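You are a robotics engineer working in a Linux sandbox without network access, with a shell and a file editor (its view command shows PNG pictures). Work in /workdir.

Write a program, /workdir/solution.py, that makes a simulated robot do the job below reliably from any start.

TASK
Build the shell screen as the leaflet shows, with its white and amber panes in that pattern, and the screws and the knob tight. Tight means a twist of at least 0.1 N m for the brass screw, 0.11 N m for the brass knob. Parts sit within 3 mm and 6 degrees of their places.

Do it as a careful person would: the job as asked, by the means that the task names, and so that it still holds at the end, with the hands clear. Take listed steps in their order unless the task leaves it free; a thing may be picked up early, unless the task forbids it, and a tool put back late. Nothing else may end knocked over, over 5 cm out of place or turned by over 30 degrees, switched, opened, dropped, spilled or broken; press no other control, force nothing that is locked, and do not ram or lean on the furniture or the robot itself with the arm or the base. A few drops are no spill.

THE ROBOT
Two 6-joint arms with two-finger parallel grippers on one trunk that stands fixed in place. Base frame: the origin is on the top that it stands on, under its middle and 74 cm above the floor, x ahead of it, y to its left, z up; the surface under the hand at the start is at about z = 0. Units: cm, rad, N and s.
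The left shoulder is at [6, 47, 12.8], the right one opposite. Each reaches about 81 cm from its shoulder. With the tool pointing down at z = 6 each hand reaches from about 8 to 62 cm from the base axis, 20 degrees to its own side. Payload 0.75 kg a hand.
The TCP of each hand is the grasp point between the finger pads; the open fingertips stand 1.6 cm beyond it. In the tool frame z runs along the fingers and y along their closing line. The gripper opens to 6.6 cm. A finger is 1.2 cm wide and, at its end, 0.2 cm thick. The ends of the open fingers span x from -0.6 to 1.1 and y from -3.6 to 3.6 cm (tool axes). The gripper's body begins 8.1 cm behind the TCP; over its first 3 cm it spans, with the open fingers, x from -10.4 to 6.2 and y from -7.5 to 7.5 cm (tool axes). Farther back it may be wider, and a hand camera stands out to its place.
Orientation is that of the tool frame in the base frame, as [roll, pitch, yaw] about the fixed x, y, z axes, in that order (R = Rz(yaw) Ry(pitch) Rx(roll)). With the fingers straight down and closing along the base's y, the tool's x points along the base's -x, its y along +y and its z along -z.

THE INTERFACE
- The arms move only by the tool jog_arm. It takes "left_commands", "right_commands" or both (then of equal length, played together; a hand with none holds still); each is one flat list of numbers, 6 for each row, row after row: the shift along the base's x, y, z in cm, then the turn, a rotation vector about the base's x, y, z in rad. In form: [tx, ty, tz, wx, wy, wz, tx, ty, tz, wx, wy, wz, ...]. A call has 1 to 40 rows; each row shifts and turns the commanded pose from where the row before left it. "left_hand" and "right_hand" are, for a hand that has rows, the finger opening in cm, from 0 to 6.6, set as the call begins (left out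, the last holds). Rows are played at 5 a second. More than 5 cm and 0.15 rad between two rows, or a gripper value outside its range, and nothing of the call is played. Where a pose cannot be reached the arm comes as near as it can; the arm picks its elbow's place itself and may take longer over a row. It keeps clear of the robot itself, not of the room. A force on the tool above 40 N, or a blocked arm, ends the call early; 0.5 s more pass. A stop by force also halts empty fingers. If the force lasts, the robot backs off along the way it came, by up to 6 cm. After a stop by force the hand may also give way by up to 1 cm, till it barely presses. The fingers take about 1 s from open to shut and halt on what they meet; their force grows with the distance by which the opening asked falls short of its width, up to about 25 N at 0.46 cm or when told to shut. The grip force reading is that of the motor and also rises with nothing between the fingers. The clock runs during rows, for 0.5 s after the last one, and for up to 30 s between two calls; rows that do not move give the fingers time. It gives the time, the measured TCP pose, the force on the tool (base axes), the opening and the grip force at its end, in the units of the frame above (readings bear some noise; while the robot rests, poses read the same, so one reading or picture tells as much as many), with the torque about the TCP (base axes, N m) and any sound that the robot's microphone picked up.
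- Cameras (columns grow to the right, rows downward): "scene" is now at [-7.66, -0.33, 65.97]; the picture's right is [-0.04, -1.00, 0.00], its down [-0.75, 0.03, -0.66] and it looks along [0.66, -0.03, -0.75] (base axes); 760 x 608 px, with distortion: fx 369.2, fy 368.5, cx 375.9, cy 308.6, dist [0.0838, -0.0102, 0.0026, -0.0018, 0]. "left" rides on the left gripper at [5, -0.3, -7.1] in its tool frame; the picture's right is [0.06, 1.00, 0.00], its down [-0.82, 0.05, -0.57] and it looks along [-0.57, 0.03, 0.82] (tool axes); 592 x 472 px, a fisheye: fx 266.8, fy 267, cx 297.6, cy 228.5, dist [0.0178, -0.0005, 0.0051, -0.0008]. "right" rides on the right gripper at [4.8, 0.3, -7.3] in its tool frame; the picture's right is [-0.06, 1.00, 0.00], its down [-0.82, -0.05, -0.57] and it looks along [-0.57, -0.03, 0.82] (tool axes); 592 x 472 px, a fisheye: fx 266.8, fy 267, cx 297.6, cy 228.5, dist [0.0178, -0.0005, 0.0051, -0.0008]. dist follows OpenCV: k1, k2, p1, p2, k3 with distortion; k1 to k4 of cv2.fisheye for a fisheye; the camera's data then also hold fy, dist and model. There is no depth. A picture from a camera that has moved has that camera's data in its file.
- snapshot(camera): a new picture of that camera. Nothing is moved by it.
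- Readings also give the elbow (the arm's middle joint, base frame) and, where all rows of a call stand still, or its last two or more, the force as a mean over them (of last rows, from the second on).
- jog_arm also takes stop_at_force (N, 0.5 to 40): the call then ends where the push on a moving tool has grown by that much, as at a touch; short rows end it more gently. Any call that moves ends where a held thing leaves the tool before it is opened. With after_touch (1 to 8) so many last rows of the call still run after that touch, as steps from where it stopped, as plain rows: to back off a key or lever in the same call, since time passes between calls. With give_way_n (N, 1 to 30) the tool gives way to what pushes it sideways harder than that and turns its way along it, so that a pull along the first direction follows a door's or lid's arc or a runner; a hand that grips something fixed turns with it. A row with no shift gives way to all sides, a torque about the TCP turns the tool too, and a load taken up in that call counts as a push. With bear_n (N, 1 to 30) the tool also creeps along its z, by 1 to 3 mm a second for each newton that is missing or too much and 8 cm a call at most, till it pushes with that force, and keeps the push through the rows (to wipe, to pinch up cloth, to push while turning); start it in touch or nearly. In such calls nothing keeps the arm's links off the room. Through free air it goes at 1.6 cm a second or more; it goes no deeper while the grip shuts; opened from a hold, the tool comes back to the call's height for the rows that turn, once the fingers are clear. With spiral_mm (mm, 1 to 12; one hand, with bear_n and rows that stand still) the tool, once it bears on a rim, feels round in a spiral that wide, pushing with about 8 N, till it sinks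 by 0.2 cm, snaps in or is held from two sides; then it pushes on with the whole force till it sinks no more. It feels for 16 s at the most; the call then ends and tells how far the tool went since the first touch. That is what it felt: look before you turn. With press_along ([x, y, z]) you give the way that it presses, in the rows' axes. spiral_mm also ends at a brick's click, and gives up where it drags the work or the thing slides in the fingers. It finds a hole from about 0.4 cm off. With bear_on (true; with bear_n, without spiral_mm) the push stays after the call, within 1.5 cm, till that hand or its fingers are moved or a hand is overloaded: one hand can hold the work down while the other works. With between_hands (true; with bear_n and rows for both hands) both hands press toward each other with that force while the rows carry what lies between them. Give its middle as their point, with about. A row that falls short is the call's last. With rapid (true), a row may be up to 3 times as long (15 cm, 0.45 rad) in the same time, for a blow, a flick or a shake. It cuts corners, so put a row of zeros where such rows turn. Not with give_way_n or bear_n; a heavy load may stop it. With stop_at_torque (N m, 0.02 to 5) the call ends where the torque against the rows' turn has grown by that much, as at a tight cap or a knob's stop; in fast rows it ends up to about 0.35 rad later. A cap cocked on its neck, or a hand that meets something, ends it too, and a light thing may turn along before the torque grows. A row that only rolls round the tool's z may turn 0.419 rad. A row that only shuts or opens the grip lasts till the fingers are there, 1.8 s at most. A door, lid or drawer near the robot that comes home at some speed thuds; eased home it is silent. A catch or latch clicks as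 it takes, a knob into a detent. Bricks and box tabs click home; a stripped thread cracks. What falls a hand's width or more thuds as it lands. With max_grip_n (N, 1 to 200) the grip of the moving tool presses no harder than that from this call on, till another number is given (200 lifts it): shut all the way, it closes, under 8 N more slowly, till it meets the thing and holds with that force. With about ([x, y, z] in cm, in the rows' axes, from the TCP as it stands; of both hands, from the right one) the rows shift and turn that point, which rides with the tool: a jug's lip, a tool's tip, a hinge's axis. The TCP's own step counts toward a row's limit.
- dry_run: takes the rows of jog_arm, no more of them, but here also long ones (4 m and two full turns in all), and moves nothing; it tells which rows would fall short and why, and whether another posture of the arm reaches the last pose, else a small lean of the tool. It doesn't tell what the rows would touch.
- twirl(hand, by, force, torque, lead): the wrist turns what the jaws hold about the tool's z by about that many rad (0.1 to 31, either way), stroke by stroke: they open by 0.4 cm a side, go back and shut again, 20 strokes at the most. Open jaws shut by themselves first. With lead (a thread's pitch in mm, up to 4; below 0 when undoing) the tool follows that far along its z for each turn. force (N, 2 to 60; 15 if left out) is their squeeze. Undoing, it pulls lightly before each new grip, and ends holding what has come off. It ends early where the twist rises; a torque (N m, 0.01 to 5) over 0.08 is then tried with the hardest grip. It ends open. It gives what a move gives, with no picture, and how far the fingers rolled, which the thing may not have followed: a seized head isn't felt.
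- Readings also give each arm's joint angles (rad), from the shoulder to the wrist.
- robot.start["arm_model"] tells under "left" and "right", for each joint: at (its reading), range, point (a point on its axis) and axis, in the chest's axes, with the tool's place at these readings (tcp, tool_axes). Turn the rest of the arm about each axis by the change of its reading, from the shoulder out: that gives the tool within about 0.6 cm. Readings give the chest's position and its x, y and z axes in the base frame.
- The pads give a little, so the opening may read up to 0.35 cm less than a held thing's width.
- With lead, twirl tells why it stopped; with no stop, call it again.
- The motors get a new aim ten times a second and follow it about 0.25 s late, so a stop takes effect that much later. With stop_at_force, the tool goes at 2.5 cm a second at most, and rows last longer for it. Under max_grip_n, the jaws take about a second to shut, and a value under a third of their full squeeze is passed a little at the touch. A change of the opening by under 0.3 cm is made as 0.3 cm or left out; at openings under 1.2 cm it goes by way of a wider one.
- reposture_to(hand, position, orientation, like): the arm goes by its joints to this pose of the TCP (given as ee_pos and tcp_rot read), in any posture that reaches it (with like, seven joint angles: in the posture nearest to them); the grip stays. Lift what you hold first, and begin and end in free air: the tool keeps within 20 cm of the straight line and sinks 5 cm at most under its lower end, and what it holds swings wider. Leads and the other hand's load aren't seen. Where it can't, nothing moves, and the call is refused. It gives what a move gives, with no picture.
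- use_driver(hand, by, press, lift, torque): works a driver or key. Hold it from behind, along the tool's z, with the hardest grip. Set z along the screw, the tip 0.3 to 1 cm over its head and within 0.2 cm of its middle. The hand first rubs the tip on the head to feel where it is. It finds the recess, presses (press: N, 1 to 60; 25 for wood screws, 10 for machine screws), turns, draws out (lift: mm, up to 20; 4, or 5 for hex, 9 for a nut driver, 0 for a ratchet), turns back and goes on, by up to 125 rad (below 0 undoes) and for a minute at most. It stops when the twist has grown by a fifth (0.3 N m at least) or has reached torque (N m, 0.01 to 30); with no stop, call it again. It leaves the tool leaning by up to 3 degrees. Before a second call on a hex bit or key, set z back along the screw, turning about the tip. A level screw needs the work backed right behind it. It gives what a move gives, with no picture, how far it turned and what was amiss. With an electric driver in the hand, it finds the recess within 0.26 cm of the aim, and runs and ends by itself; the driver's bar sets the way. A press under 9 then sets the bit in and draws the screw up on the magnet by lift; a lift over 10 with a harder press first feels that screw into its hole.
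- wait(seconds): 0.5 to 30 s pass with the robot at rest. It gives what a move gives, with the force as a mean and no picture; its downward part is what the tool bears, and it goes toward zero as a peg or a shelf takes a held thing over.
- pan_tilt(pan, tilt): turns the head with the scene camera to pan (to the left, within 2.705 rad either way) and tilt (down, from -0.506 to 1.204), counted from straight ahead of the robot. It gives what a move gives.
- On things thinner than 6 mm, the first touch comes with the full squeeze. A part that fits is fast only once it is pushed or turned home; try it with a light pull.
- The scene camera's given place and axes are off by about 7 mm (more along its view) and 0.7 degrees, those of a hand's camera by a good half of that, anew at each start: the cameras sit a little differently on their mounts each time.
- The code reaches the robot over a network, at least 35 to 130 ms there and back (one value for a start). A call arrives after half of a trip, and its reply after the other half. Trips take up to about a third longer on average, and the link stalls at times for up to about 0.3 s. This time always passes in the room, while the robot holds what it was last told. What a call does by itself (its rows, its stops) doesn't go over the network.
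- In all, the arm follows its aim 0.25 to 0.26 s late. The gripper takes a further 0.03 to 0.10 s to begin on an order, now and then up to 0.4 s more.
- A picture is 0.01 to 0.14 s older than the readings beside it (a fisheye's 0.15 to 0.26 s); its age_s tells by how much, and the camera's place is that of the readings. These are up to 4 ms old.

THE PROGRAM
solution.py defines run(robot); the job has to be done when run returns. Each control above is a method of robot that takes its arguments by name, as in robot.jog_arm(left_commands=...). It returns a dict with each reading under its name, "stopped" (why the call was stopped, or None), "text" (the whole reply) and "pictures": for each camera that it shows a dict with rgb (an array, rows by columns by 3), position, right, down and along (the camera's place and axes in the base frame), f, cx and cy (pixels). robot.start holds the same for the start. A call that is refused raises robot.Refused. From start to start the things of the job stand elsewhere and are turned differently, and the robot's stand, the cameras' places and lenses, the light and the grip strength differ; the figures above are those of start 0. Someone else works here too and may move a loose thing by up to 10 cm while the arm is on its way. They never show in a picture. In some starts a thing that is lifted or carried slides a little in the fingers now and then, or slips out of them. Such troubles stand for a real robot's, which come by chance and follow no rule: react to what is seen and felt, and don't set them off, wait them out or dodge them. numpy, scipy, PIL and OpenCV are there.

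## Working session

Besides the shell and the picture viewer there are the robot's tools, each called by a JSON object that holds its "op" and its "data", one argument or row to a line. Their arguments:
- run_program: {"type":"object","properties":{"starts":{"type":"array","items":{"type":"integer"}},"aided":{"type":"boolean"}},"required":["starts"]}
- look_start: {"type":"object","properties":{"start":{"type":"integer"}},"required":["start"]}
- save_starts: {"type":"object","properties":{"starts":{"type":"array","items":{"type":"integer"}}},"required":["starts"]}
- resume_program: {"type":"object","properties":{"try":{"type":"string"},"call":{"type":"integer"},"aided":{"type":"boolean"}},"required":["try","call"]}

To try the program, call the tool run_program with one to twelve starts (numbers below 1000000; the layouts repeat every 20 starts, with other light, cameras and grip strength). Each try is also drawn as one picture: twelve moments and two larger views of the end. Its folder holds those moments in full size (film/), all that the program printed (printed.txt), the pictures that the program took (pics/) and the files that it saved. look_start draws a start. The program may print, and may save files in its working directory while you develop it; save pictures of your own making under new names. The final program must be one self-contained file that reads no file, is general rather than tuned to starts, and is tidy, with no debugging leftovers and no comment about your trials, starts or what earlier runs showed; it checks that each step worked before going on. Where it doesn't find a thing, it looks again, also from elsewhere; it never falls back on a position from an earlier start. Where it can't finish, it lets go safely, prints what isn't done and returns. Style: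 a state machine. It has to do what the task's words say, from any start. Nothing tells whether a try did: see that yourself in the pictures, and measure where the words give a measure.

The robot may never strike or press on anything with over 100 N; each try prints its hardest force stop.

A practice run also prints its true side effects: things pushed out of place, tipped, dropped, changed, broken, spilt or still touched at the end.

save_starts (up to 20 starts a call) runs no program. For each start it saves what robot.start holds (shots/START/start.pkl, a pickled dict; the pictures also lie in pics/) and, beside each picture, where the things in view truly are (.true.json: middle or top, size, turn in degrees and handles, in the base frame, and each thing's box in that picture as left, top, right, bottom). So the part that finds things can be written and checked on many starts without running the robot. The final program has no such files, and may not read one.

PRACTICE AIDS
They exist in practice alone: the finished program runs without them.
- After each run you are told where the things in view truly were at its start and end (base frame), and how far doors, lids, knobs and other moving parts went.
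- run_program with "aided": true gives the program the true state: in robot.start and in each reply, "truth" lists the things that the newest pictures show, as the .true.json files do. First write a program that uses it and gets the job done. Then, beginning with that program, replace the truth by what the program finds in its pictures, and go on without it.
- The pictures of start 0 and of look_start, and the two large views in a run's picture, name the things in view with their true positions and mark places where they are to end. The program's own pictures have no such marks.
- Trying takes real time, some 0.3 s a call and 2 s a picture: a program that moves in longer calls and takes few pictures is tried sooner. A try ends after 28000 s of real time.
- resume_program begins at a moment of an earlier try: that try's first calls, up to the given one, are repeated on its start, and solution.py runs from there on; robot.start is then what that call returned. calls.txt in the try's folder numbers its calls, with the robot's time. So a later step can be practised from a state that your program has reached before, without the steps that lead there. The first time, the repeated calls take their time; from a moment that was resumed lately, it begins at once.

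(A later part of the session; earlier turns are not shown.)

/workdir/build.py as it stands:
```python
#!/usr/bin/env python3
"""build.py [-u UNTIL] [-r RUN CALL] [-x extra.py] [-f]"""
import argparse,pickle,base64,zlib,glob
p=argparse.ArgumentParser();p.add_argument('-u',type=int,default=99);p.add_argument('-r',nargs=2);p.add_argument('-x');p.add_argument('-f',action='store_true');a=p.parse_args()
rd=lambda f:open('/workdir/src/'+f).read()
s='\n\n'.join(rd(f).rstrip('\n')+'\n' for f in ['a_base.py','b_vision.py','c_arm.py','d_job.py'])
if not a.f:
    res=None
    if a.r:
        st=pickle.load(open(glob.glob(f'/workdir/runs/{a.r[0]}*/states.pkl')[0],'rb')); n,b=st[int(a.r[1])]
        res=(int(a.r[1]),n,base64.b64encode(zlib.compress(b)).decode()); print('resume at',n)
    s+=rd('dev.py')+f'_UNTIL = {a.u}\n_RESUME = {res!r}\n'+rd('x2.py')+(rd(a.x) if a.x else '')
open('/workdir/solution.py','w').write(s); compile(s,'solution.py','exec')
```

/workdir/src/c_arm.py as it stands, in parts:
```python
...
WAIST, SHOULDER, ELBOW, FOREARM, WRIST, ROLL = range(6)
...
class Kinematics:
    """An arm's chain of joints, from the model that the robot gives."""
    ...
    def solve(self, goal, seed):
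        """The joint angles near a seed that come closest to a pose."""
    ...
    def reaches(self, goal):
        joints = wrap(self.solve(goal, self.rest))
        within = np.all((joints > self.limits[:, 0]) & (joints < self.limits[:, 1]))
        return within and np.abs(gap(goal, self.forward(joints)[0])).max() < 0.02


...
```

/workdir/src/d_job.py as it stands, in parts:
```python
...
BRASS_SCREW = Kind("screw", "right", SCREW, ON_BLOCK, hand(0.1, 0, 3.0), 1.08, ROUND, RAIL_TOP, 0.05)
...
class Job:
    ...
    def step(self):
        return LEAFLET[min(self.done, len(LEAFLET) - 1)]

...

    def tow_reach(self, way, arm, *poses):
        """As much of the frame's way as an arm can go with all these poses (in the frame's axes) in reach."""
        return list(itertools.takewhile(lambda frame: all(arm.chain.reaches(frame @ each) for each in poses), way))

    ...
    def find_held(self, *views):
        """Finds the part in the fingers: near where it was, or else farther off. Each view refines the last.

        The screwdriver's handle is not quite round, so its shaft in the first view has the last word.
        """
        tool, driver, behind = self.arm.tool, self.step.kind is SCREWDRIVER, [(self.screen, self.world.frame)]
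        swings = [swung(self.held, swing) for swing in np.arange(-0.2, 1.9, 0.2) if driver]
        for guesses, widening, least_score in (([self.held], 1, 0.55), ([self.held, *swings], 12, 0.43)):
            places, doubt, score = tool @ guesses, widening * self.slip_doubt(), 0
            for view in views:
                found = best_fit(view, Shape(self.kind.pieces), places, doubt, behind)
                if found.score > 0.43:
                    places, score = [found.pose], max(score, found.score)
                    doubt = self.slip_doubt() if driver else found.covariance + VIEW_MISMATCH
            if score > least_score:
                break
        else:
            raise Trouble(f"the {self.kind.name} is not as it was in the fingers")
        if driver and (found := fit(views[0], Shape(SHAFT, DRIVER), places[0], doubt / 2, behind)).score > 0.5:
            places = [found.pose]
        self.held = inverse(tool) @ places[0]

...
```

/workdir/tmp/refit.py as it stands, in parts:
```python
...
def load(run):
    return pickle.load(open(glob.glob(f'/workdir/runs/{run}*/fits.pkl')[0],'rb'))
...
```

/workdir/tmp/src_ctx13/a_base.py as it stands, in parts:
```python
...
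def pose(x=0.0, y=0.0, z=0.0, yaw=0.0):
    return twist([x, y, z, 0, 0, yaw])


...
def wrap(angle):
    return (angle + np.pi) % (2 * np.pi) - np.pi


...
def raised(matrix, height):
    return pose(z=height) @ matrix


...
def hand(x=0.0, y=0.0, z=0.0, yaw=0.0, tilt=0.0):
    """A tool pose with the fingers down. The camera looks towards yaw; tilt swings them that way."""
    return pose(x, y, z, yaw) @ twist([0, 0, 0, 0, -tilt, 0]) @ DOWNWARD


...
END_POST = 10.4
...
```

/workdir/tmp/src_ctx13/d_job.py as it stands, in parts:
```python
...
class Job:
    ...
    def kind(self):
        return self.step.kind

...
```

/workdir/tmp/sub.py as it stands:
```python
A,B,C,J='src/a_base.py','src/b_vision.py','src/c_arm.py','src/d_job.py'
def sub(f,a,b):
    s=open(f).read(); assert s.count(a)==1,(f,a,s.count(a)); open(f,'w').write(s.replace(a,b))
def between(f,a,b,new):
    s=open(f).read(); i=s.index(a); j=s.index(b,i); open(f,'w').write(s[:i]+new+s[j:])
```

{"op": "resume_program", "data": {
  "try": "046_start3",
  "call": 425,
  "aided": true
}}

```text
start 3: the program ran to its end; ended at 1517 s after 295 calls; force stops 0; side effects: none; picture: runs/047_start3/film.png
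truly, at the start (base frame, cm): screen frame middle [32.9, -2.7, 8.4], turned 91.0 degrees; white pane middle [22.3, 29.7, 3.4], turned -87.0 degrees; amber pane middle [34.2, 30.4, 3.4], turned -87.0 degrees; white pane middle [26.2, 29.9, 3.4], turned -87.0 degrees; amber pane middle [38.2, 30.6, 3.4], turned -87.0 degrees; white pane middle [30.2, 30.1, 3.4], turned -87.0 degrees; amber pane middle [42.2, 30.8, 3.4], turned -87.0 degrees; grooved post middle [26.9, 18.9, 8.3], turned -87.0 degrees; grooved post middle [38.9, 19.6, 8.3], turned -87.0 degrees; cross bar middle [34.6, -29.5, 1.2], turned -90.0 degrees; cross bar middle [29.8, -29.2, 1.2], turned -99.0 degrees; cross bar middle [25.0, -28.8, 1.2], turned -92.0 degrees; top rail middle [33.1, -22.6, 1.9], turned -4.0 degrees; brass screw middle [41.6, -36.2, 1.4], turned -94.0 degrees; brass screw middle [41.4, -39.7, 1.4], turned -94.0 degrees; brass knob middle [41.6, -30.0, 1.8], turned -94.0 degrees
truly, at the end (base frame, cm): screen frame middle [22.6, 2.7, 8.4], turned -165.0 degrees; white pane middle [16.2, 0.9, 6.0], turned 15.0 degrees; amber pane middle [16.2, 1.0, 13.6], turned 16.0 degrees; grooved post middle [19.4, 1.8, 8.9], turned 15.0 degrees; grooved post middle [25.8, 3.6, 8.9], turned 15.0 degrees; cross bar middle [16.2, 1.0, 9.8], turned -164.0 degrees; top rail middle [22.6, 2.7, 17.6], turned 15.0 degrees; brass screw middle [13.8, -16.9, 0.4], turned -138.0 degrees; brass screw middle [12.4, -0.1, 17.2], turned 86.0 degrees; brass knob middle [41.4, -30.1, 1.8], turned -94.0 degrees; stubby screwdriver middle [28.4, -37.2, 2.1], turned -4.0 degrees; pane rack middle [32.5, 25.8, 1.2], turned -87.0 degrees; rail tray middle [32.4, -30.6, 0.7], turned -94.0 degrees
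31 force 32.9
   #703 grip (6.6,) w 6.55 force 0.1
   #704 right -> (15.00,-20.00,20.71|-0.0,-0.0,0.0) err [0.10 0.21 -0.01|0.2 -0.1 -0.3] F [1.4, 6.2, 3.9] w 0.34 
== #705 t=1469 PARK step 13 screw frame (22.55,2.94,0.00|-0.0,-0.0,15.6)
== #705 t=1469 HAND_OVER step 13 screw frame (22.55,2.94,0.00|-0.0,-0.0,15.6)
   #706 right -> (20.00,0.00,28.00|-0.0,-49.5,90.0) err [0.01 -0.22 -0.01|0.1 -0.1 -0.3] F [0.4, -0.3, -2.0] w 0.34 
   #707 fit SCREW score 0.00 at (20.05,0.42,26.68|49.5,0.3,179.7) moved [0.00 0.00 0.00|0.0 -0.0 -0.0] sd [0.03 0.10 0.12|1.7 0.6 0.9]
   #707 fit SCREW score 0.00 at (20.05,0.42,26.68|49.5,0.3,179.7) moved [0.00 0.00 0.00|0.0 -0.0 -0.0] sd [0.11 0.36 0.42|6.0 2.0 3.0]
HAND_OVER: the screw is not as it was in the fingers
== #707 t=1475 RECOVER step 13 screw frame (22.55,2.94,0.00|-0.0,-0.0,15.6)
   #708 grip (0,) w 0.34 force 33.2
   #709 grip (6.6,) w 6.55 force 0.0
   #710 right -> (15.00,-20.00,20.71|-0.0,-0.0,0.0) err [-0.03 0.21 0.06|0.2 0.2 -0.3] F [1.6, 3.9, 2.7] w 0.34 
== #711 t=1485 PARK step 13 screw frame (22.55,2.94,0.00|-0.0,-0.0,15.6)
== #711 t=1485 HAND_OVER step 13 screw frame (22.55,2.94,0.00|-0.0,-0.0,15.6)
   #712 right -> (20.00,0.00,28.00|-0.0,-49.5,90.0) err [-0.15 -0.13 0.08|0.1 -0.4 0.1] F [-2.5, -2.3, -4.3] w 0.34 
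   #713 fit SCREW score 0.00 at (19.92,0.48,26.77|49.6,0.6,-179.9) moved [-0.00 0.00 0.00|0.0 0.0 -0.0] sd [0.03 0.10 0.12|1.7 0.6 0.9]
   #713 fit SCREW score 0.00 at (19.92,0.48,26.77|49.6,0.6,-179.9) moved [-0.00 0.00 0.00|0.0 0.0 -0.0] sd [0.11 0.36 0.42|6.0 2.0 3.0]
HAND_OVER: the screw is not as it was in the fingers
== #713 t=1491 GIVE_UP step 13 screw frame (22.55,2.94,0.00|-0.0,-0.0,15.6)
   #714 grip (0,) w 0.34 force 32.7
   #715 grip (6.6,) w 6.55 force 0.0
   #716 right -> (15.00,-20.00,20.71|-0.0,-0.0,0.0) err [0.10 0.06 -0.13|0.4 -0.1 -0.2] F [1.9, 2.3, 0.6] w 0.34 
   #717 right -> (13.92,-17.14,4.83|-0.0,-17.5,95.9) err [-0.05 0.22 0.22|0.4 -0.5 -0.0] F [-0.6, -0.3, 0.1] w 0.34 
   #718 right -> (13.92,-17.14,2.03|-0.0,-17.5,95.9) err [0.06 0.18 0.02|0.3 -0.2 -0.0] F [-0.5, -0.1, -1.2] w 0.34 T
   #719 grip (2.1,) w 2.13 force 0.1
== #719 t=1512 FINISH step 13 screw frame (22.55,2.94,0.00|-0.0,-0.0,15.6)
   #720 right -> (22.00,-31.00,26.00|0.0,-0.0,34.4) err [-0.05 -0.18 -0.21|-0.1 0.0 -0.1] F [-2.5, -1.5, -4.1] w 2.13 
Not done: fit the screw, tighten a screw with the screwdriver, tighten a screw with the screwdriver, put back the screwdriver, fit the knob
calls 720 real 1457
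```

```bash
cd /workdir && grep -nE "^==|DROPPED|^[A-Z_]+:|heard|STOP" runs/047_start3/printed.txt | cut -c1-150 | head -70
```

```text
1:== #425 t=836 GRASP step 11 top rail frame (23.65,-3.03,-0.01|-0.0,0.0,-16.0)
14:   DROPPED top rail [([17.1, -15.2, 1.5], 5.0, 0)]
15:CARRY: dev drop
16:== #437 t=860 RECOVER step 11 top rail frame (23.65,-3.03,-0.01|-0.0,0.0,-16.0)
21:== #442 t=873 PARK step 11 top rail frame (23.97,-3.09,0.00|-0.0,-0.0,-16.3)
32:== #452 t=897 SEARCH step 11 top rail frame (23.19,-2.64,0.00|0.0,-0.0,-15.0)
51:== #458 t=912 GRASP step 11 top rail frame (23.19,-2.64,0.00|0.0,-0.0,-15.0)
61:== #466 t=925 PARK step 11 top rail frame (23.19,-2.64,0.00|0.0,-0.0,-15.0)
62:== #466 t=925 CARRY step 11 top rail frame (23.19,-2.64,0.00|0.0,-0.0,-15.0)
71:== #470 t=933 INSERT step 11 top rail frame (23.26,-2.65,0.01|0.0,-0.0,-15.0)
90:== #483 t=953 CHECK step 11 top rail frame (23.26,-2.59,0.01|0.0,-0.1,-15.0)
95:== #486 t=960 PARK step 12 screw frame (23.20,-2.54,0.01|0.0,-0.1,-15.0)
96:== #486 t=960 FIND step 12 screw frame (23.20,-2.54,0.01|0.0,-0.1,-15.0)
100:== #489 t=965 GRASP step 12 screw frame (23.20,-2.54,0.01|0.0,-0.1,-15.0)
114:   #500 jog_arm   heard: thud
117:   DROPPED screw [([13.7, -17.0, 0.4], -140.0, 79), ([41.3, -39.8, 1.4], -94.0, 0)]
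118:CARRY: dev drop
119:== #502 t=990 RECOVER step 12 screw frame (23.20,-2.54,0.01|0.0,-0.1,-15.0)
125:== #508 t=1006 PARK step 12 screw frame (23.21,-2.62,0.00|0.0,-0.0,-15.0)
126:== #508 t=1006 SEARCH step 12 screw frame (23.21,-2.62,0.00|0.0,-0.0,-15.0)
141:SEARCH: the left arm cannot reach that far
142:== #514 t=1020 RECOVER step 12 screw frame (23.19,-2.58,-0.01|-0.0,0.0,-15.0)
146:== #518 t=1029 PARK step 12 screw frame (23.20,-2.59,0.00|0.0,-0.0,-15.1)
147:== #518 t=1029 FIND step 12 screw frame (23.20,-2.59,0.00|0.0,-0.0,-15.1)
151:== #521 t=1035 GRASP step 12 screw frame (23.20,-2.59,0.00|0.0,-0.0,-15.1)
162:== #529 t=1048 CARRY step 12 screw frame (23.20,-2.59,0.00|0.0,-0.0,-15.1)
171:== #533 t=1060 INSERT step 12 screw frame (23.14,-2.61,0.02|0.1,-0.0,-15.0)
188:== #541 t=1070 FASTEN step 12 screw frame (23.12,-2.63,0.02|0.1,-0.0,-15.0)
238:   #591 jog_arm STOP stopped in row 28 (right hand): the torque grew by the amount asked; the commanded pose is now the measured on 
240:   #592 jog_arm STOP stopped in row 3 (right hand): the torque grew by the amount asked; the commanded pose is now the measured one 
244:== #594 t=1211 CHECK step 12 screw frame (22.52,-2.82,0.02|0.1,-0.0,-14.8)
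249:== #597 t=1219 PARK step 13 screw frame (22.58,-2.89,0.02|0.1,-0.0,-14.8)
250:== #597 t=1219 FIND step 13 screw frame (22.58,-2.89,0.02|0.1,-0.0,-14.8)
290:== #616 t=1263 SEARCH step 13 screw frame (22.58,-2.89,0.02|0.1,-0.0,-14.8)
310:SEARCH: the left arm cannot reach that far
311:== #625 t=1283 RECOVER step 13 screw frame (22.49,-2.78,0.00|0.1,-0.0,-14.7)
315:== #629 t=1293 PARK step 13 screw frame (22.58,-2.86,0.00|-0.0,-0.0,-14.7)
316:== #629 t=1293 FIND step 13 screw frame (22.58,-2.86,0.00|-0.0,-0.0,-14.7)
356:== #648 t=1337 SEARCH step 13 screw frame (22.58,-2.86,0.00|-0.0,-0.0,-14.7)
395:== #673 t=1396 GRASP step 13 screw frame (22.62,2.97,0.02|-0.1,-0.0,15.6)
407:GRASP: the screw is not as it was in the fingers
408:== #683 t=1412 RECOVER step 13 screw frame (22.62,2.97,0.02|-0.1,-0.0,15.6)
412:== #687 t=1423 PARK step 13 screw frame (22.55,2.94,0.00|-0.0,-0.0,15.6)
413:== #687 t=1423 HAND_OVER step 13 screw frame (22.55,2.94,0.00|-0.0,-0.0,15.6)
417:HAND_OVER: the screw is not as it was in the fingers
418:== #689 t=1429 RECOVER step 13 screw frame (22.55,2.94,0.00|-0.0,-0.0,15.6)
422:== #693 t=1438 PARK step 13 screw frame (22.55,2.94,0.00|-0.0,-0.0,15.6)
423:== #693 t=1438 HAND_OVER step 13 screw frame (22.55,2.94,0.00|-0.0,-0.0,15.6)
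427:HAND_OVER: the screw is not as it was in the fingers
428:== #695 t=1444 RECOVER step 13 screw frame (22.55,2.94,0.00|-0.0,-0.0,15.6)
432:== #699 t=1454 PARK step 13 screw frame (22.55,2.94,0.00|-0.0,-0.0,15.6)
433:== #699 t=1454 HAND_OVER step 13 screw frame (22.55,2.94,0.00|-0.0,-0.0,15.6)
437:HAND_OVER: the screw is not as it was in the fingers
438:== #701 t=1460 RECOVER step 13 screw frame (22.55,2.94,0.00|-0.0,-0.0,15.6)
442:== #705 t=1469 PARK step 13 screw frame (22.55,2.94,0.00|-0.0,-0.0,15.6)
443:== #705 t=1469 HAND_OVER step 13 screw frame (22.55,2.94,0.00|-0.0,-0.0,15.6)
447:HAND_OVER: the screw is not as it was in the fingers
448:== #707 t=1475 RECOVER step 13 screw frame (22.55,2.94,0.00|-0.0,-0.0,15.6)
452:== #711 t=1485 PARK step 13 screw frame (22.55,2.94,0.00|-0.0,-0.0,15.6)
453:== #711 t=1485 HAND_OVER step 13 screw frame (22.55,2.94,0.00|-0.0,-0.0,15.6)
457:HAND_OVER: the screw is not as it was in the fingers
458:== #713 t=1491 GIVE_UP step 13 screw frame (22.55,2.94,0.00|-0.0,-0.0,15.6)
465:== #719 t=1512 FINISH step 13 screw frame (22.55,2.94,0.00|-0.0,-0.0,15.6)
```

```bash
cd /workdir && sed -n '126,141p;290,310p;356,407p' runs/047_start3/printed.txt | cut -c1-185
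```

```text
== #508 t=1006 SEARCH step 12 screw frame (23.21,-2.62,0.00|0.0,-0.0,-15.0)
   #509 best_lie [True] 0.40 (41.67,-30.22,0.06|-0.0,0.1,152.8)
   #509 best_lie [True] 0.48 (25.00,-38.17,0.28|-0.0,-0.0,105.7)
   #509 best_lie [True] 0.71 (29.78,-37.78,0.32|0.0,-0.0,107.6)
   #509 best_lie [True] 0.70 (42.03,-40.09,0.10|-0.0,0.0,-34.1)
   #509 best_lie [True] 0.89 (13.61,-16.80,0.20|-0.0,-0.1,92.6)
   #509 best_lie [True] 0.72 (26.10,-38.70,0.16|0.0,-0.1,101.9)
   #510 right -> (12.87,-19.70,23.00|-0.0,-0.0,75.9) err [-0.15 0.01 -0.08|0.0 -0.2 0.1] F [-0.8, -0.6, -2.4] w 6.61 
   #511 fit 2 score 0.80 at (13.96,-16.74,0.23|-0.0,-0.1,96.4) moved [0.04 -0.36 0.03|0.0 -0.1 3.8] sd [0.20 0.12 0.75|0.8 1.7 6.5]
   #511 fit 2 score 0.41 at (14.08,-16.65,0.01|-0.0,-0.1,-73.5) moved [-0.13 0.48 -0.19|-0.0 -0.1 13.9] sd [0.18 0.13 0.73|0.8 1.7 6.8]
   #511 best_lie [True] 0.80 (13.96,-16.74,0.23|-0.0,-0.1,96.4)
   #512 right -> (22.00,-31.00,26.00|0.0,-0.0,34.4) err [0.01 0.04 0.10|0.2 -0.3 -0.1] F [1.3, 2.3, 2.1] w 6.61 
   #513 left -> (28.91,-4.15,23.43|0.0,-27.5,-15.0) err [-0.02 0.01 -0.12|-0.1 0.5 0.0] F [-2.6, 6.6, -4.9] w 4.98 
   #514 fit 34 score 0.93 at (23.09,-2.56,-0.08|-0.1,0.2,-15.0) moved [-0.14 0.02 -0.08|-0.1 0.2 0.0] sd [0.04 0.02 0.03|0.1 0.1 0.1]
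   #514 left -> (33.24,-5.26,17.92|-0.0,-17.2,-15.0) err [-4.34 1.09 5.49|-2.8 -9.7 -0.0] F [-2.6, 6.6, -4.9] w 4.98 
SEARCH: the left arm cannot reach that far
== #616 t=1263 SEARCH step 13 screw frame (22.58,-2.89,0.02|0.1,-0.0,-14.8)
   #617 right -> (22.00,-31.00,26.00|0.0,-0.0,34.4) err [0.01 0.05 0.09|0.0 -0.4 0.1] F [0.5, 2.3, 0.2] w 6.61 
   #618 best_lie [True] 0.61 (41.58,-30.08,0.07|0.0,0.1,153.4)
   #618 best_lie [True] 0.42 (25.68,-38.04,0.29|-0.0,0.1,-78.0)
   #618 best_lie [True] 0.89 (29.73,-37.80,0.31|0.0,-0.0,106.9)
   #618 best_lie [True] 0.89 (13.58,-16.79,0.20|-0.0,-0.1,93.7)
   #618 best_lie [True] 0.52 (25.00,-36.62,0.23|0.0,-0.0,9.2)
   #618 best_lie [True] 0.55 (37.54,19.85,0.19|0.0,-0.0,93.8)
   #619 right -> (26.93,-38.89,23.00|0.0,-0.0,21.2) err [0.10 0.02 0.09|-0.0 -0.2 -0.1] F [-0.1, -1.4, -1.5] w 6.61 
   #620 fit 2 score 0.47 at (29.51,-36.78,0.33|0.0,-0.0,105.6) moved [1.05 -0.09 0.02|0.0 0.0 -1.3] sd [0.07 0.21 0.72|0.8 1.7 6.8]
   #620 fit 2 score 0.55 at (29.32,-36.77,0.32|-0.0,-0.0,-79.0) moved [-1.10 -0.10 0.01|0.0 -0.1 -5.9] sd [0.08 0.18 0.71|0.8 1.7 4.9]
   #620 best_lie [True] 0.55 (29.32,-36.77,0.32|-0.0,-0.0,-79.0)
   #621 right -> (12.85,-19.70,23.00|-0.0,-0.0,75.9) err [-0.26 -0.02 -0.11|0.2 0.0 0.2] F [-1.4, -1.4, -3.0] w 6.61 
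   #622 fit 2 score 0.78 at (14.00,-16.79,0.21|-0.0,-0.1,96.7) moved [-0.03 -0.42 0.01|0.0 -0.0 3.0] sd [0.21 0.12 0.76|0.8 1.7 5.9]
   #622 fit 2 score 0.63 at (14.09,-16.67,-0.02|-0.0,-0.1,-71.1) moved [-0.08 0.51 -0.22|-0.0 -0.1 15.2] sd [0.16 0.14 0.70|0.8 1.7 6.3]
   #622 best_lie [True] 0.78 (14.00,-16.79,0.21|-0.0,-0.1,96.7)
   #623 right -> (22.00,-31.00,26.00|0.0,-0.0,34.4) err [0.14 -0.06 -0.01|-0.3 0.5 0.0] F [1.4, 1.1, 1.6] w 6.61 
   #624 left -> (28.26,-4.44,23.45|0.1,-27.5,-14.8) err [0.19 0.17 0.05|-0.0 0.6 0.1] F [-3.4, 10.5, -7.4] w 4.98 
   #625 fit 34 score 0.93 at (22.34,-2.87,-0.02|-0.1,0.2,-14.8) moved [-0.24 -0.05 -0.04|-0.2 0.2 -0.0] sd [0.04 0.02 0.03|0.1 0.1 0.1]
   #625 left -> (32.53,-5.45,17.94|0.1,-17.2,-14.7) err [-4.06 1.19 5.62|-2.5 -9.5 0.1] F [-3.4, 10.5, -7.4] w 4.98 
SEARCH: the left arm cannot reach that far
== #648 t=1337 SEARCH step 13 screw frame (22.58,-2.86,0.00|-0.0,-0.0,-14.7)
   #649 right -> (22.00,-31.00,26.00|0.0,-0.0,34.4) err [-0.10 0.07 0.08|0.1 -0.4 -0.0] F [0.2, 1.5, 1.6] w 6.61 
   #650 best_lie [True] 0.50 (41.51,-30.27,0.09|-0.0,0.0,151.9)
   #650 best_lie [True] 0.48 (25.86,-37.66,0.25|0.0,0.1,101.5)
   #650 best_lie [True] 0.86 (29.71,-37.77,0.30|0.0,-0.0,103.7)
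   #650 best_lie [True] 0.86 (13.59,-16.79,0.20|-0.0,-0.1,92.7)
   #650 best_lie [True] 0.55 (25.18,-36.75,0.28|0.0,0.1,-83.1)
   #650 best_lie [True] 0.57 (37.55,19.79,0.19|0.0,-0.0,94.5)
   #651 right -> (26.91,-38.86,23.00|0.0,-0.0,21.3) err [-0.05 0.02 0.07|-0.2 -0.0 -0.1] F [1.3, -0.7, 1.0] w 6.61 
   #652 fit 2 score 0.47 at (29.66,-36.72,0.42|0.0,-0.0,107.3) moved [1.03 -0.20 0.12|0.0 -0.0 3.6] sd [0.08 0.22 0.74|0.8 1.7 6.6]
   #652 fit 2 score 0.39 at (29.61,-36.64,0.39|-0.0,-0.1,-70.5) moved [-1.12 0.18 0.10|-0.0 -0.1 5.9] sd [0.07 0.21 0.72|0.8 1.7 6.4]
   #652 best_lie [True] 0.47 (29.66,-36.72,0.42|0.0,-0.0,107.3)
   #653 right -> (12.86,-19.69,23.00|-0.0,-0.0,75.9) err [-0.10 -0.13 0.01|0.1 0.0 -0.0] F [-0.1, -1.3, -1.2] w 6.61 
   #654 fit 2 score 0.81 at (13.95,-16.65,0.22|-0.0,-0.1,95.7) moved [0.12 -0.37 0.01|0.0 -0.0 3.0] sd [0.21 0.12 0.76|0.8 1.7 7.2]
   #654 fit 2 score 0.53 at (14.07,-16.50,-0.01|-0.0,-0.1,-79.5) moved [-0.27 0.49 -0.22|-0.0 -0.2 7.8] sd [0.19 0.13 0.72|0.8 1.7 6.8]
   #654 best_lie [True] 0.81 (13.95,-16.65,0.22|-0.0,-0.1,95.7)
   #655 right -> (22.00,-31.00,26.00|0.0,-0.0,34.4) err [0.05 0.07 -0.07|-0.1 -0.1 -0.1] F [3.7, 0.4, 1.2] w 6.61 
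   #656 left -> (28.28,-4.35,23.43|-0.0,-27.5,-14.7) err [-0.09 0.01 -0.08|0.2 0.7 0.1] F [-3.6, 9.9, -6.9] w 4.98 
   #657 fit 34 score 0.93 at (22.51,-2.82,-0.01|-0.0,0.1,-14.7) moved [-0.08 0.02 -0.02|-0.0 0.1 0.0] sd [0.04 0.02 0.03|0.1 0.1 0.1]
   #658 left -> (32.62,-5.47,17.93|-0.0,-17.2,-14.7) err [-0.09 0.01 0.72|-0.6 -0.1 0.2] F [-6.0, 13.4, -4.5] w 4.98 
   #659 left -> (32.62,-5.47,17.93|-0.0,-17.2,-14.7) err [0.08 -0.03 -0.48|0.3 0.1 0.0] F [-3.9, 8.7, -6.0] w 4.98 
   #660 left -> (32.62,-5.47,17.93|-0.0,-17.2,-14.7) err [0.08 0.05 0.53|-0.5 -0.2 0.2] F [-5.2, 14.7, -5.8] w 4.98 
   #661 left -> (32.62,-5.47,17.93|-0.0,-17.2,-14.7) err [0.04 -0.12 -1.49|1.2 0.5 -0.3] F [7.1, -15.5, 2.3] w 4.98 
   #662 left -> (32.62,-5.47,17.93|-0.0,-17.2,-14.7) err [-0.04 0.11 0.35|-0.3 -0.2 -0.1] F [3.9, -8.4, 3.6] w 4.98 
   #663 left -> (32.62,-5.47,17.93|-0.0,-17.2,-14.7) err [-0.02 -0.00 -0.04|0.1 0.1 0.2] F [6.4, -13.6, 4.4] w 4.98 
   #664 grip (0,) w 2.44 force 33.4
   #665 left -> (32.47,5.65,17.93|0.0,-17.2,15.6) err [0.11 0.09 -0.00|-0.3 -0.2 0.0] F [-2.3, 6.4, 0.5] w 2.44 T
   #666 left -> (32.39,5.59,17.93|0.0,-17.2,15.6) err [0.21 0.07 -0.02|0.0 -0.0 0.0] F [1.0, 0.3, -0.1] w 2.44 T
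   #667 grip (5,) w 5.04 force 0.0
   #668 left -> (28.27,4.45,23.43|-0.0,-27.5,15.6) err [-0.03 0.09 0.04|-0.1 0.1 0.1] F [-1.5, 8.1, -6.0] w 5.04 
   #669 fit 34 score 0.93 at (22.68,2.85,0.09|-0.3,-0.1,15.6) moved [0.09 -0.04 0.09|-0.3 -0.1 -0.0] sd [0.04 0.02 0.03|0.1 0.1 0.1]
   #670 left -> (22.00,31.00,26.00|0.0,-0.0,-34.4) err [-0.07 -0.09 0.06|-0.3 -0.6 -0.5] F [0.6, -1.4, 1.4] w 5.04 
   #670 clear_lean [0.00 0.00 0.00|0.0 0.0 0.0]
   #671 right -> (14.03,-17.37,8.40|-0.0,-17.3,95.7) err [0.03 0.22 0.30|0.3 -0.4 -0.1] F [1.5, 2.2, 2.8] w 3.61 
   #672 fit 2 score 0.86 at (13.89,-16.44,0.12|-0.0,0.1,95.2) moved [0.22 0.05 -0.09|-0.0 0.1 -0.5] sd [0.12 0.02 0.22|0.8 1.6 1.7]
   #672 fit 2 score 0.49 at (13.89,-16.57,0.47|0.0,0.2,-70.0) moved [-0.09 -0.05 0.26|-0.0 0.2 14.2] sd [0.12 0.04 0.23|0.8 1.5 1.8]
   #672 best_lie [True] 0.86 (13.89,-16.44,0.12|-0.0,0.1,95.2)
   #672 clear_lean [0.00 0.00 0.00|0.0 0.0 0.0]
   #673 right -> (13.95,-17.16,8.31|-0.0,-17.1,95.2) err [0.29 0.11 -0.02|-0.0 -0.3 -0.2] F [-0.9, -2.0, -2.6] w 3.61 
== #673 t=1396 GRASP step 13 screw frame (22.62,2.97,0.02|-0.1,-0.0,15.6)
   #674 right -> (13.95,-17.16,5.31|-0.0,-17.1,95.2) err [-0.04 0.25 -0.00|0.0 -0.0 0.2] F [2.3, 3.9, 0.0] w 1.6 
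   #675 fit 2 score 0.91 at (13.85,-16.46,0.10|-0.0,0.1,95.9) moved [-0.02 0.04 -0.03|-0.0 0.0 0.7] sd [0.05 0.01 0.07|0.4 0.4 1.2]
   #676 right -> (13.92,-17.18,3.08|-0.0,-17.1,95.9) err [-0.04 0.09 0.01|0.1 -0.0 0.1] F [2.0, 1.2, 0.0] w 1.6 
   #677 right -> (13.92,-17.18,2.28|-0.0,-17.1,95.9) err [0.06 -0.03 -0.06|-0.1 -0.1 -0.0] F [-0.8, -0.2, -2.7] w 1.6 
   #678 right -> (13.98,-17.21,1.98|-0.1,-17.0,95.9) err [0.04 -0.14 -0.07|-0.2 0.0 -0.3] F [0.3, -0.6, -1.1] w 1.6 T
   #679 right -> (13.98,-17.21,1.73|-0.1,-17.0,95.9) err [0.07 0.07 0.16|0.4 -0.2 -0.0] F [-1.8, -3.9, -0.7] w 1.6 T
   #680 right -> (13.98,-17.21,1.48|-0.1,-17.0,95.9) err [0.08 0.08 0.36|0.6 -0.2 0.1] F [0.2, -4.0, 11.2] w 1.62 T
   #681 grip (0, 200) w 0.34 force 33.0
   #682 right -> (13.98,-17.11,5.82|-0.1,-17.5,96.0) err [-0.07 -0.26 -0.20|-0.2 0.0 -0.1] F [-1.2, -3.9, -4.0] w 0.31 
   #683 fit SCREW score 0.00 at (14.02,-17.53,4.24|81.8,0.3,-174.3) moved [0.00 -0.00 0.00|-0.0 -0.0 -0.0] sd [0.03 0.10 0.12|1.7 0.6 0.9]
   #683 fit SCREW score 0.00 at (14.02,-17.53,4.24|81.8,0.3,-174.3) moved [0.00 -0.00 0.00|-0.0 -0.0 -0.0] sd [0.11 0.36 0.42|6.0 2.0 3.0]
GRASP: the screw is not as it was in the fingers
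```

```bash
cd /workdir && python3 tmp/fv.py 047 675 683 689
```

```text
(no output)
```

View /workdir/tmp/a.png

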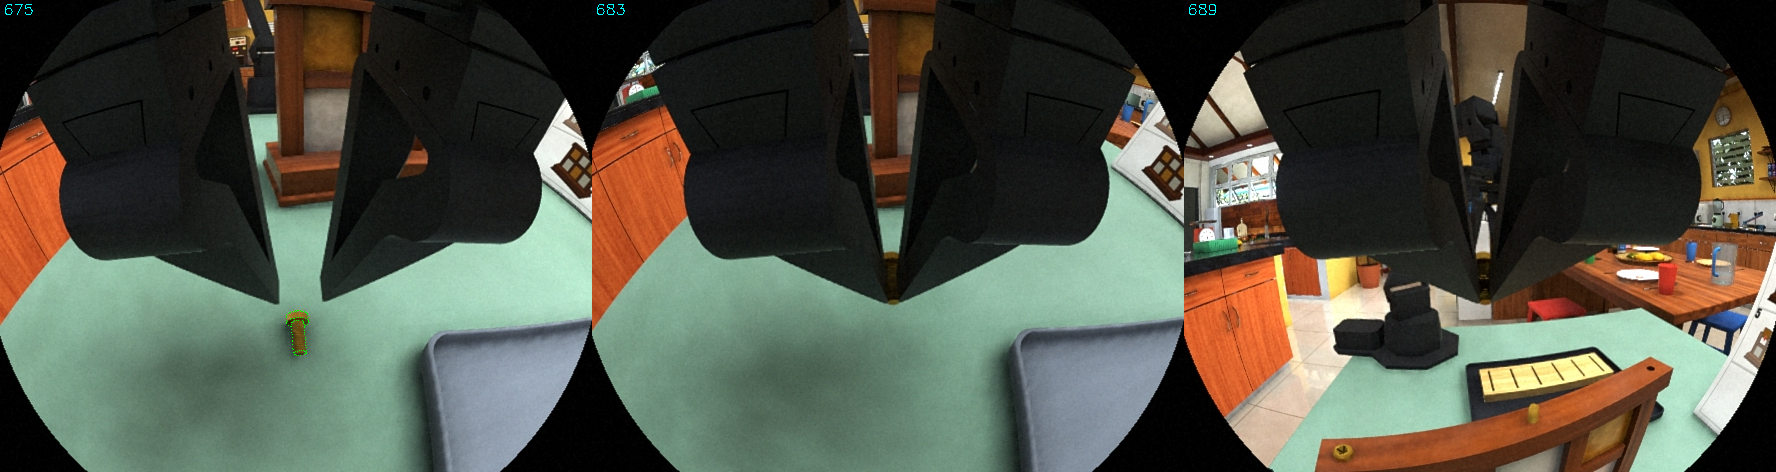

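```bash
cd /workdir && cat > tmp/tw.py <<'EOF'
exec(open('/workdir/tmp/refit.py').read())
st=pickle.load(open('/workdir/shots/3/start.pkl','rb'))
ch={s:Kinematics(st['arm_model'][s],st['chest position']) for s in ('left','right')}
for side,frame in (('left',pose(23.2,-2.6,0,-0.262)),('right',pose(23.2,-2.6,0,-0.262)),('right',pose(22.8,2.9,0,0.28)),('right',pose(23.2,0,0,0)),('left',pose(23.2,0,0,0))):
  for height in (14.5,17.93):
    for tilt in (0,0.15,0.3):
        g=frame@hand(END_POST,0,height,0,tilt); o=frame@hand(END_POST-15*tilt,0,height+5.5,0,1.6*tilt)
        c=ch[side]
        print(side,frame[1,3],height,tilt,[(bool(c.reaches(p)),round(float(wrap(c.solve(p,c.rest))[ELBOW]),2)) for p in (g,raised(g,1.5),o)])
EOF
python3 tmp/tw.py
```

```text
left -2.6 14.5 0 [(False, 0.01), (False, -0.02), (False, -0.02)]
left -2.6 14.5 0.15 [(False, 0.15), (False, 0.01), (False, 0.26)]
left -2.6 14.5 0.3 [(True, 0.66), (True, 0.58), (True, 0.93)]
left -2.6 17.93 0 [(False, -0.02), (False, -0.02), (False, -0.02)]
left -2.6 17.93 0.15 [(False, -0.02), (False, -0.02), (False, -0.02)]
left -2.6 17.93 0.3 [(True, 0.41), (False, 0.15), (True, 0.77)]
right -2.6 14.5 0 [(True, 1.11), (True, 1.07), (True, 0.91)]
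right -2.6 14.5 0.15 [(True, 1.18), (True, 1.13), (True, 1.07)]
right -2.6 14.5 0.3 [(True, 1.24), (True, 1.2), (True, 1.17)]
right -2.6 17.93 0 [(True, 1.0), (True, 0.94), (True, 0.73)]
right -2.6 17.93 0.15 [(True, 1.07), (True, 1.01), (True, 0.92)]
right -2.6 17.93 0.3 [(True, 1.14), (True, 1.08), (True, 1.05)]
right 2.9 14.5 0 [(False, 0.32), (False, 0.3), (False, 0.23)]
right 2.9 14.5 0.15 [(False, -0.08), (False, 0.32), (False, 0.05)]
right 2.9 14.5 0.3 [(True, 0.64), (True, 0.55), (True, 0.93)]
right 2.9 17.93 0 [(False, 0.27), (False, 0.24), (False, 0.18)]
right 2.9 17.93 0.15 [(False, 0.29), (False, 0.26), (False, 0.21)]
right 2.9 17.93 0.3 [(True, 0.36), (False, 0.23), (True, 0.76)]
right 0.0 14.5 0 [(True, 0.7), (True, 0.62), (False, 0.44)]
right 0.0 14.5 0.15 [(True, 0.87), (True, 0.81), (True, 0.81)]
right 0.0 14.5 0.3 [(True, 1.0), (True, 0.95), (True, 1.06)]
right 0.0 17.93 0 [(True, 0.48), (False, 0.23), (False, 0.31)]
right 0.0 17.93 0.15 [(True, 0.71), (True, 0.62), (True, 0.59)]
right 0.0 17.93 0.3 [(True, 0.87), (True, 0.81), (True, 0.93)]
left 0.0 14.5 0 [(True, 0.7), (True, 0.62), (False, 0.24)]
left 0.0 14.5 0.15 [(True, 0.86), (True, 0.8), (True, 0.8)]
left 0.0 14.5 0.3 [(True, 1.0), (True, 0.95), (True, 1.06)]
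left 0.0 17.93 0 [(True, 0.47), (False, 0.21), (False, -0.02)]
left 0.0 17.93 0.15 [(True, 0.71), (True, 0.61), (True, 0.58)]
left 0.0 17.93 0.3 [(True, 0.87), (True, 0.8), (True, 0.92)]
```

```bash
cd /workdir && cat > tmp/e1.py <<'EOF'
exec(open('/workdir/tmp/sub.py').read())
sub(J,'''    def tow_reach(self, way, arm, *poses):
        """As much of the frame's way as an arm can go with all these poses (in the frame's axes) in reach."""
''','''    def tow_reach(self, way, arm, grip, over):
        """As much of the frame's way as an arm can go with a grip and a pose over it (in the frame's axes)."""
        poses = (grip, raised(grip, 1.5), over)
''')
sub(J,'''        The screwdriver's handle is not quite round, so its shaft in the first view has the last word.
        """
''','''        The screwdriver's handle is not quite round, so its shaft in the first view has the last word.
        A screw that is held by its shank is hidden by the fingers.
        """
        if self.step.kind is BRASS_SCREW and self.kind.toppled:
            return
''')
EOF
python3 tmp/e1.py
cat tmp/x9b.py | sed '/^_FAKE\[/d;/^_PLANS\[/d' > src/x9.py
cat >> src/x9.py <<'EOF'
_P = [(14, 16, -20, 5, 0.2)]
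def _plan(job): return _P
EOF
./build.py -r 047_start3 616 -x x9.py
```

```text
resume at search
```

{"op": "resume_program", "data": {
  "try": "047_start3",
  "call": 616,
  "aided": true
}}

```text
start 3: the program ran to its end; ended at 1537 s after 110 calls; force stops 0; side effects: none; picture: runs/048_start3/film.png
truly, at the start (base frame, cm): screen frame middle [32.9, -2.7, 8.4], turned 91.0 degrees; white pane middle [22.3, 29.7, 3.4], turned -87.0 degrees; amber pane middle [34.2, 30.4, 3.4], turned -87.0 degrees; white pane middle [26.2, 29.9, 3.4], turned -87.0 degrees; amber pane middle [38.2, 30.6, 3.4], turned -87.0 degrees; white pane middle [30.2, 30.1, 3.4], turned -87.0 degrees; amber pane middle [42.2, 30.8, 3.4], turned -87.0 degrees; grooved post middle [26.9, 18.9, 8.3], turned -87.0 degrees; grooved post middle [38.9, 19.6, 8.3], turned -87.0 degrees; cross bar middle [34.6, -29.5, 1.2], turned -90.0 degrees; cross bar middle [29.8, -29.2, 1.2], turned -99.0 degrees; cross bar middle [25.0, -28.8, 1.2], turned -92.0 degrees; top rail middle [33.1, -22.6, 1.9], turned -4.0 degrees; brass screw middle [41.6, -36.2, 1.4], turned -94.0 degrees; brass screw middle [41.4, -39.7, 1.4], turned -94.0 degrees; brass knob middle [41.6, -30.0, 1.8], turned -94.0 degrees
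truly, at the end (base frame, cm): screen frame middle [23.2, 2.1, 8.4], turned -166.0 degrees; white pane middle [16.7, 0.5, 6.0], turned 13.0 degrees; white pane middle [23.2, 2.2, 13.6], turned 14.0 degrees; amber pane middle [16.7, 0.5, 13.6], turned 14.0 degrees; white pane middle [29.7, 3.7, 6.0], turned 14.0 degrees; amber pane middle [23.2, 2.2, 6.0], turned 14.0 degrees; grooved post middle [19.9, 1.3, 8.9], turned 14.0 degrees; grooved post middle [26.4, 2.9, 8.9], turned 14.0 degrees; cross bar middle [29.7, 3.7, 9.8], turned -166.0 degrees; cross bar middle [23.2, 2.2, 9.8], turned -166.0 degrees; cross bar middle [16.7, 0.5, 9.8], turned -167.0 degrees; top rail middle [23.2, 2.2, 17.6], turned 14.0 degrees; brass screw middle [33.4, 4.6, 17.7], turned 133.0 degrees; brass screw middle [12.9, -0.3, 17.2], turned 85.0 degrees; brass knob middle [41.4, -30.1, 1.8], turned -94.0 degrees; stubby screwdriver middle [28.4, -37.2, 2.1], turned -4.0 degrees
.5] F [0.1, 0.5, 1.3] w 4.06 
== #703 t=1462 PARK step 13 screw frame (23.12,2.35,0.00|-0.0,-0.0,14.0)
== #703 t=1462 FASTEN step 13 screw frame (23.12,2.35,0.00|-0.0,-0.0,14.0)
   #704 left -> (33.48,4.94,21.27|-0.0,-0.0,14.0) err [0.13 -0.29 -0.30|-0.4 0.3 -0.1] F [1.1, -0.7, -0.6] w 2.55 
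FASTEN: the left arm fell short
== #705 t=1469 RECOVER step 13 screw frame (23.12,2.35,0.00|-0.0,-0.0,14.0)
   #706 grip (4.05,) w 4.06 force 0.0
   #707 grip (6.6,) w 6.55 force 0.1
   #708 left -> (22.00,31.00,26.00|0.0,-0.0,-34.4) err [-0.07 0.24 0.97|-0.2 0.1 0.7] F [0.8, -0.3, 1.0] w 4.06 
== #709 t=1481 PARK step 13 screw frame (23.12,2.35,0.00|-0.0,-0.0,14.0)
== #709 t=1481 FASTEN step 13 screw frame (23.12,2.35,0.00|-0.0,-0.0,14.0)
   #710 left -> (33.48,4.95,21.27|-0.0,-0.0,14.0) err [0.11 -0.09 -0.30|-0.3 0.5 -0.1] F [7.8, -10.5, 5.1] w 2.55 
FASTEN: the left arm fell short
== #711 t=1488 RECOVER step 13 screw frame (23.12,2.35,0.00|-0.0,-0.0,14.0)
   #712 grip (4.05,) w 4.06 force 0.1
   #713 grip (6.6,) w 6.55 force 0.0
   #714 left -> (22.00,31.00,26.00|0.0,-0.0,-34.4) err [-0.12 0.23 0.93|-0.1 -0.0 0.6] F [2.7, -2.0, 3.9] w 4.06 
== #715 t=1500 PARK step 13 screw frame (23.12,2.35,0.00|-0.0,-0.0,14.1)
== #715 t=1500 FASTEN step 13 screw frame (23.12,2.35,0.00|-0.0,-0.0,14.1)
   #716 left -> (33.48,4.95,21.27|-0.0,-0.0,14.1) err [-0.01 -0.13 -0.26|-0.2 0.6 -0.0] F [-6.7, 8.7, -6.6] w 2.55 
FASTEN: the left arm fell short
== #717 t=1506 RECOVER step 13 screw frame (23.12,2.35,0.00|-0.0,-0.0,14.1)
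   #718 grip (4.05,) w 4.06 force 0.0
   #719 grip (6.6,) w 6.55 force 0.0
   #720 left -> (22.00,31.00,26.00|0.0,-0.0,-34.4) err [-0.02 0.42 0.86|-0.1 0.0 0.4] F [-0.7, 0.4, 1.2] w 4.06 
== #721 t=1518 PARK step 13 screw frame (23.12,2.35,0.00|-0.0,-0.0,14.1)
== #721 t=1518 FASTEN step 13 screw frame (23.12,2.35,0.00|-0.0,-0.0,14.1)
   #722 left -> (33.48,4.94,21.27|-0.0,-0.0,14.1) err [0.03 -0.13 -0.31|-0.4 0.2 0.1] F [6.9, -8.7, 3.8] w 2.55 
FASTEN: the left arm fell short
== #723 t=1525 GIVE_UP step 13 screw frame (23.12,2.35,0.00|-0.0,-0.0,14.1)
   #724 grip (4.05,) w 4.06 force 0.1
   #725 grip (6.6,) w 6.55 force 0.0
   #726 left -> (22.00,31.00,26.00|0.0,-0.0,-34.4) err [0.02 0.33 0.67|-0.3 -0.1 0.6] F [1.4, -1.7, 1.8] w 4.06 
== #726 t=1537 FINISH step 13 screw frame (23.12,2.35,0.00|-0.0,-0.0,14.1)
Not done: fit the screw, tighten a screw with the screwdriver, tighten a screw with the screwdriver, put back the screwdriver, fit the knob
calls 726 real 720
```

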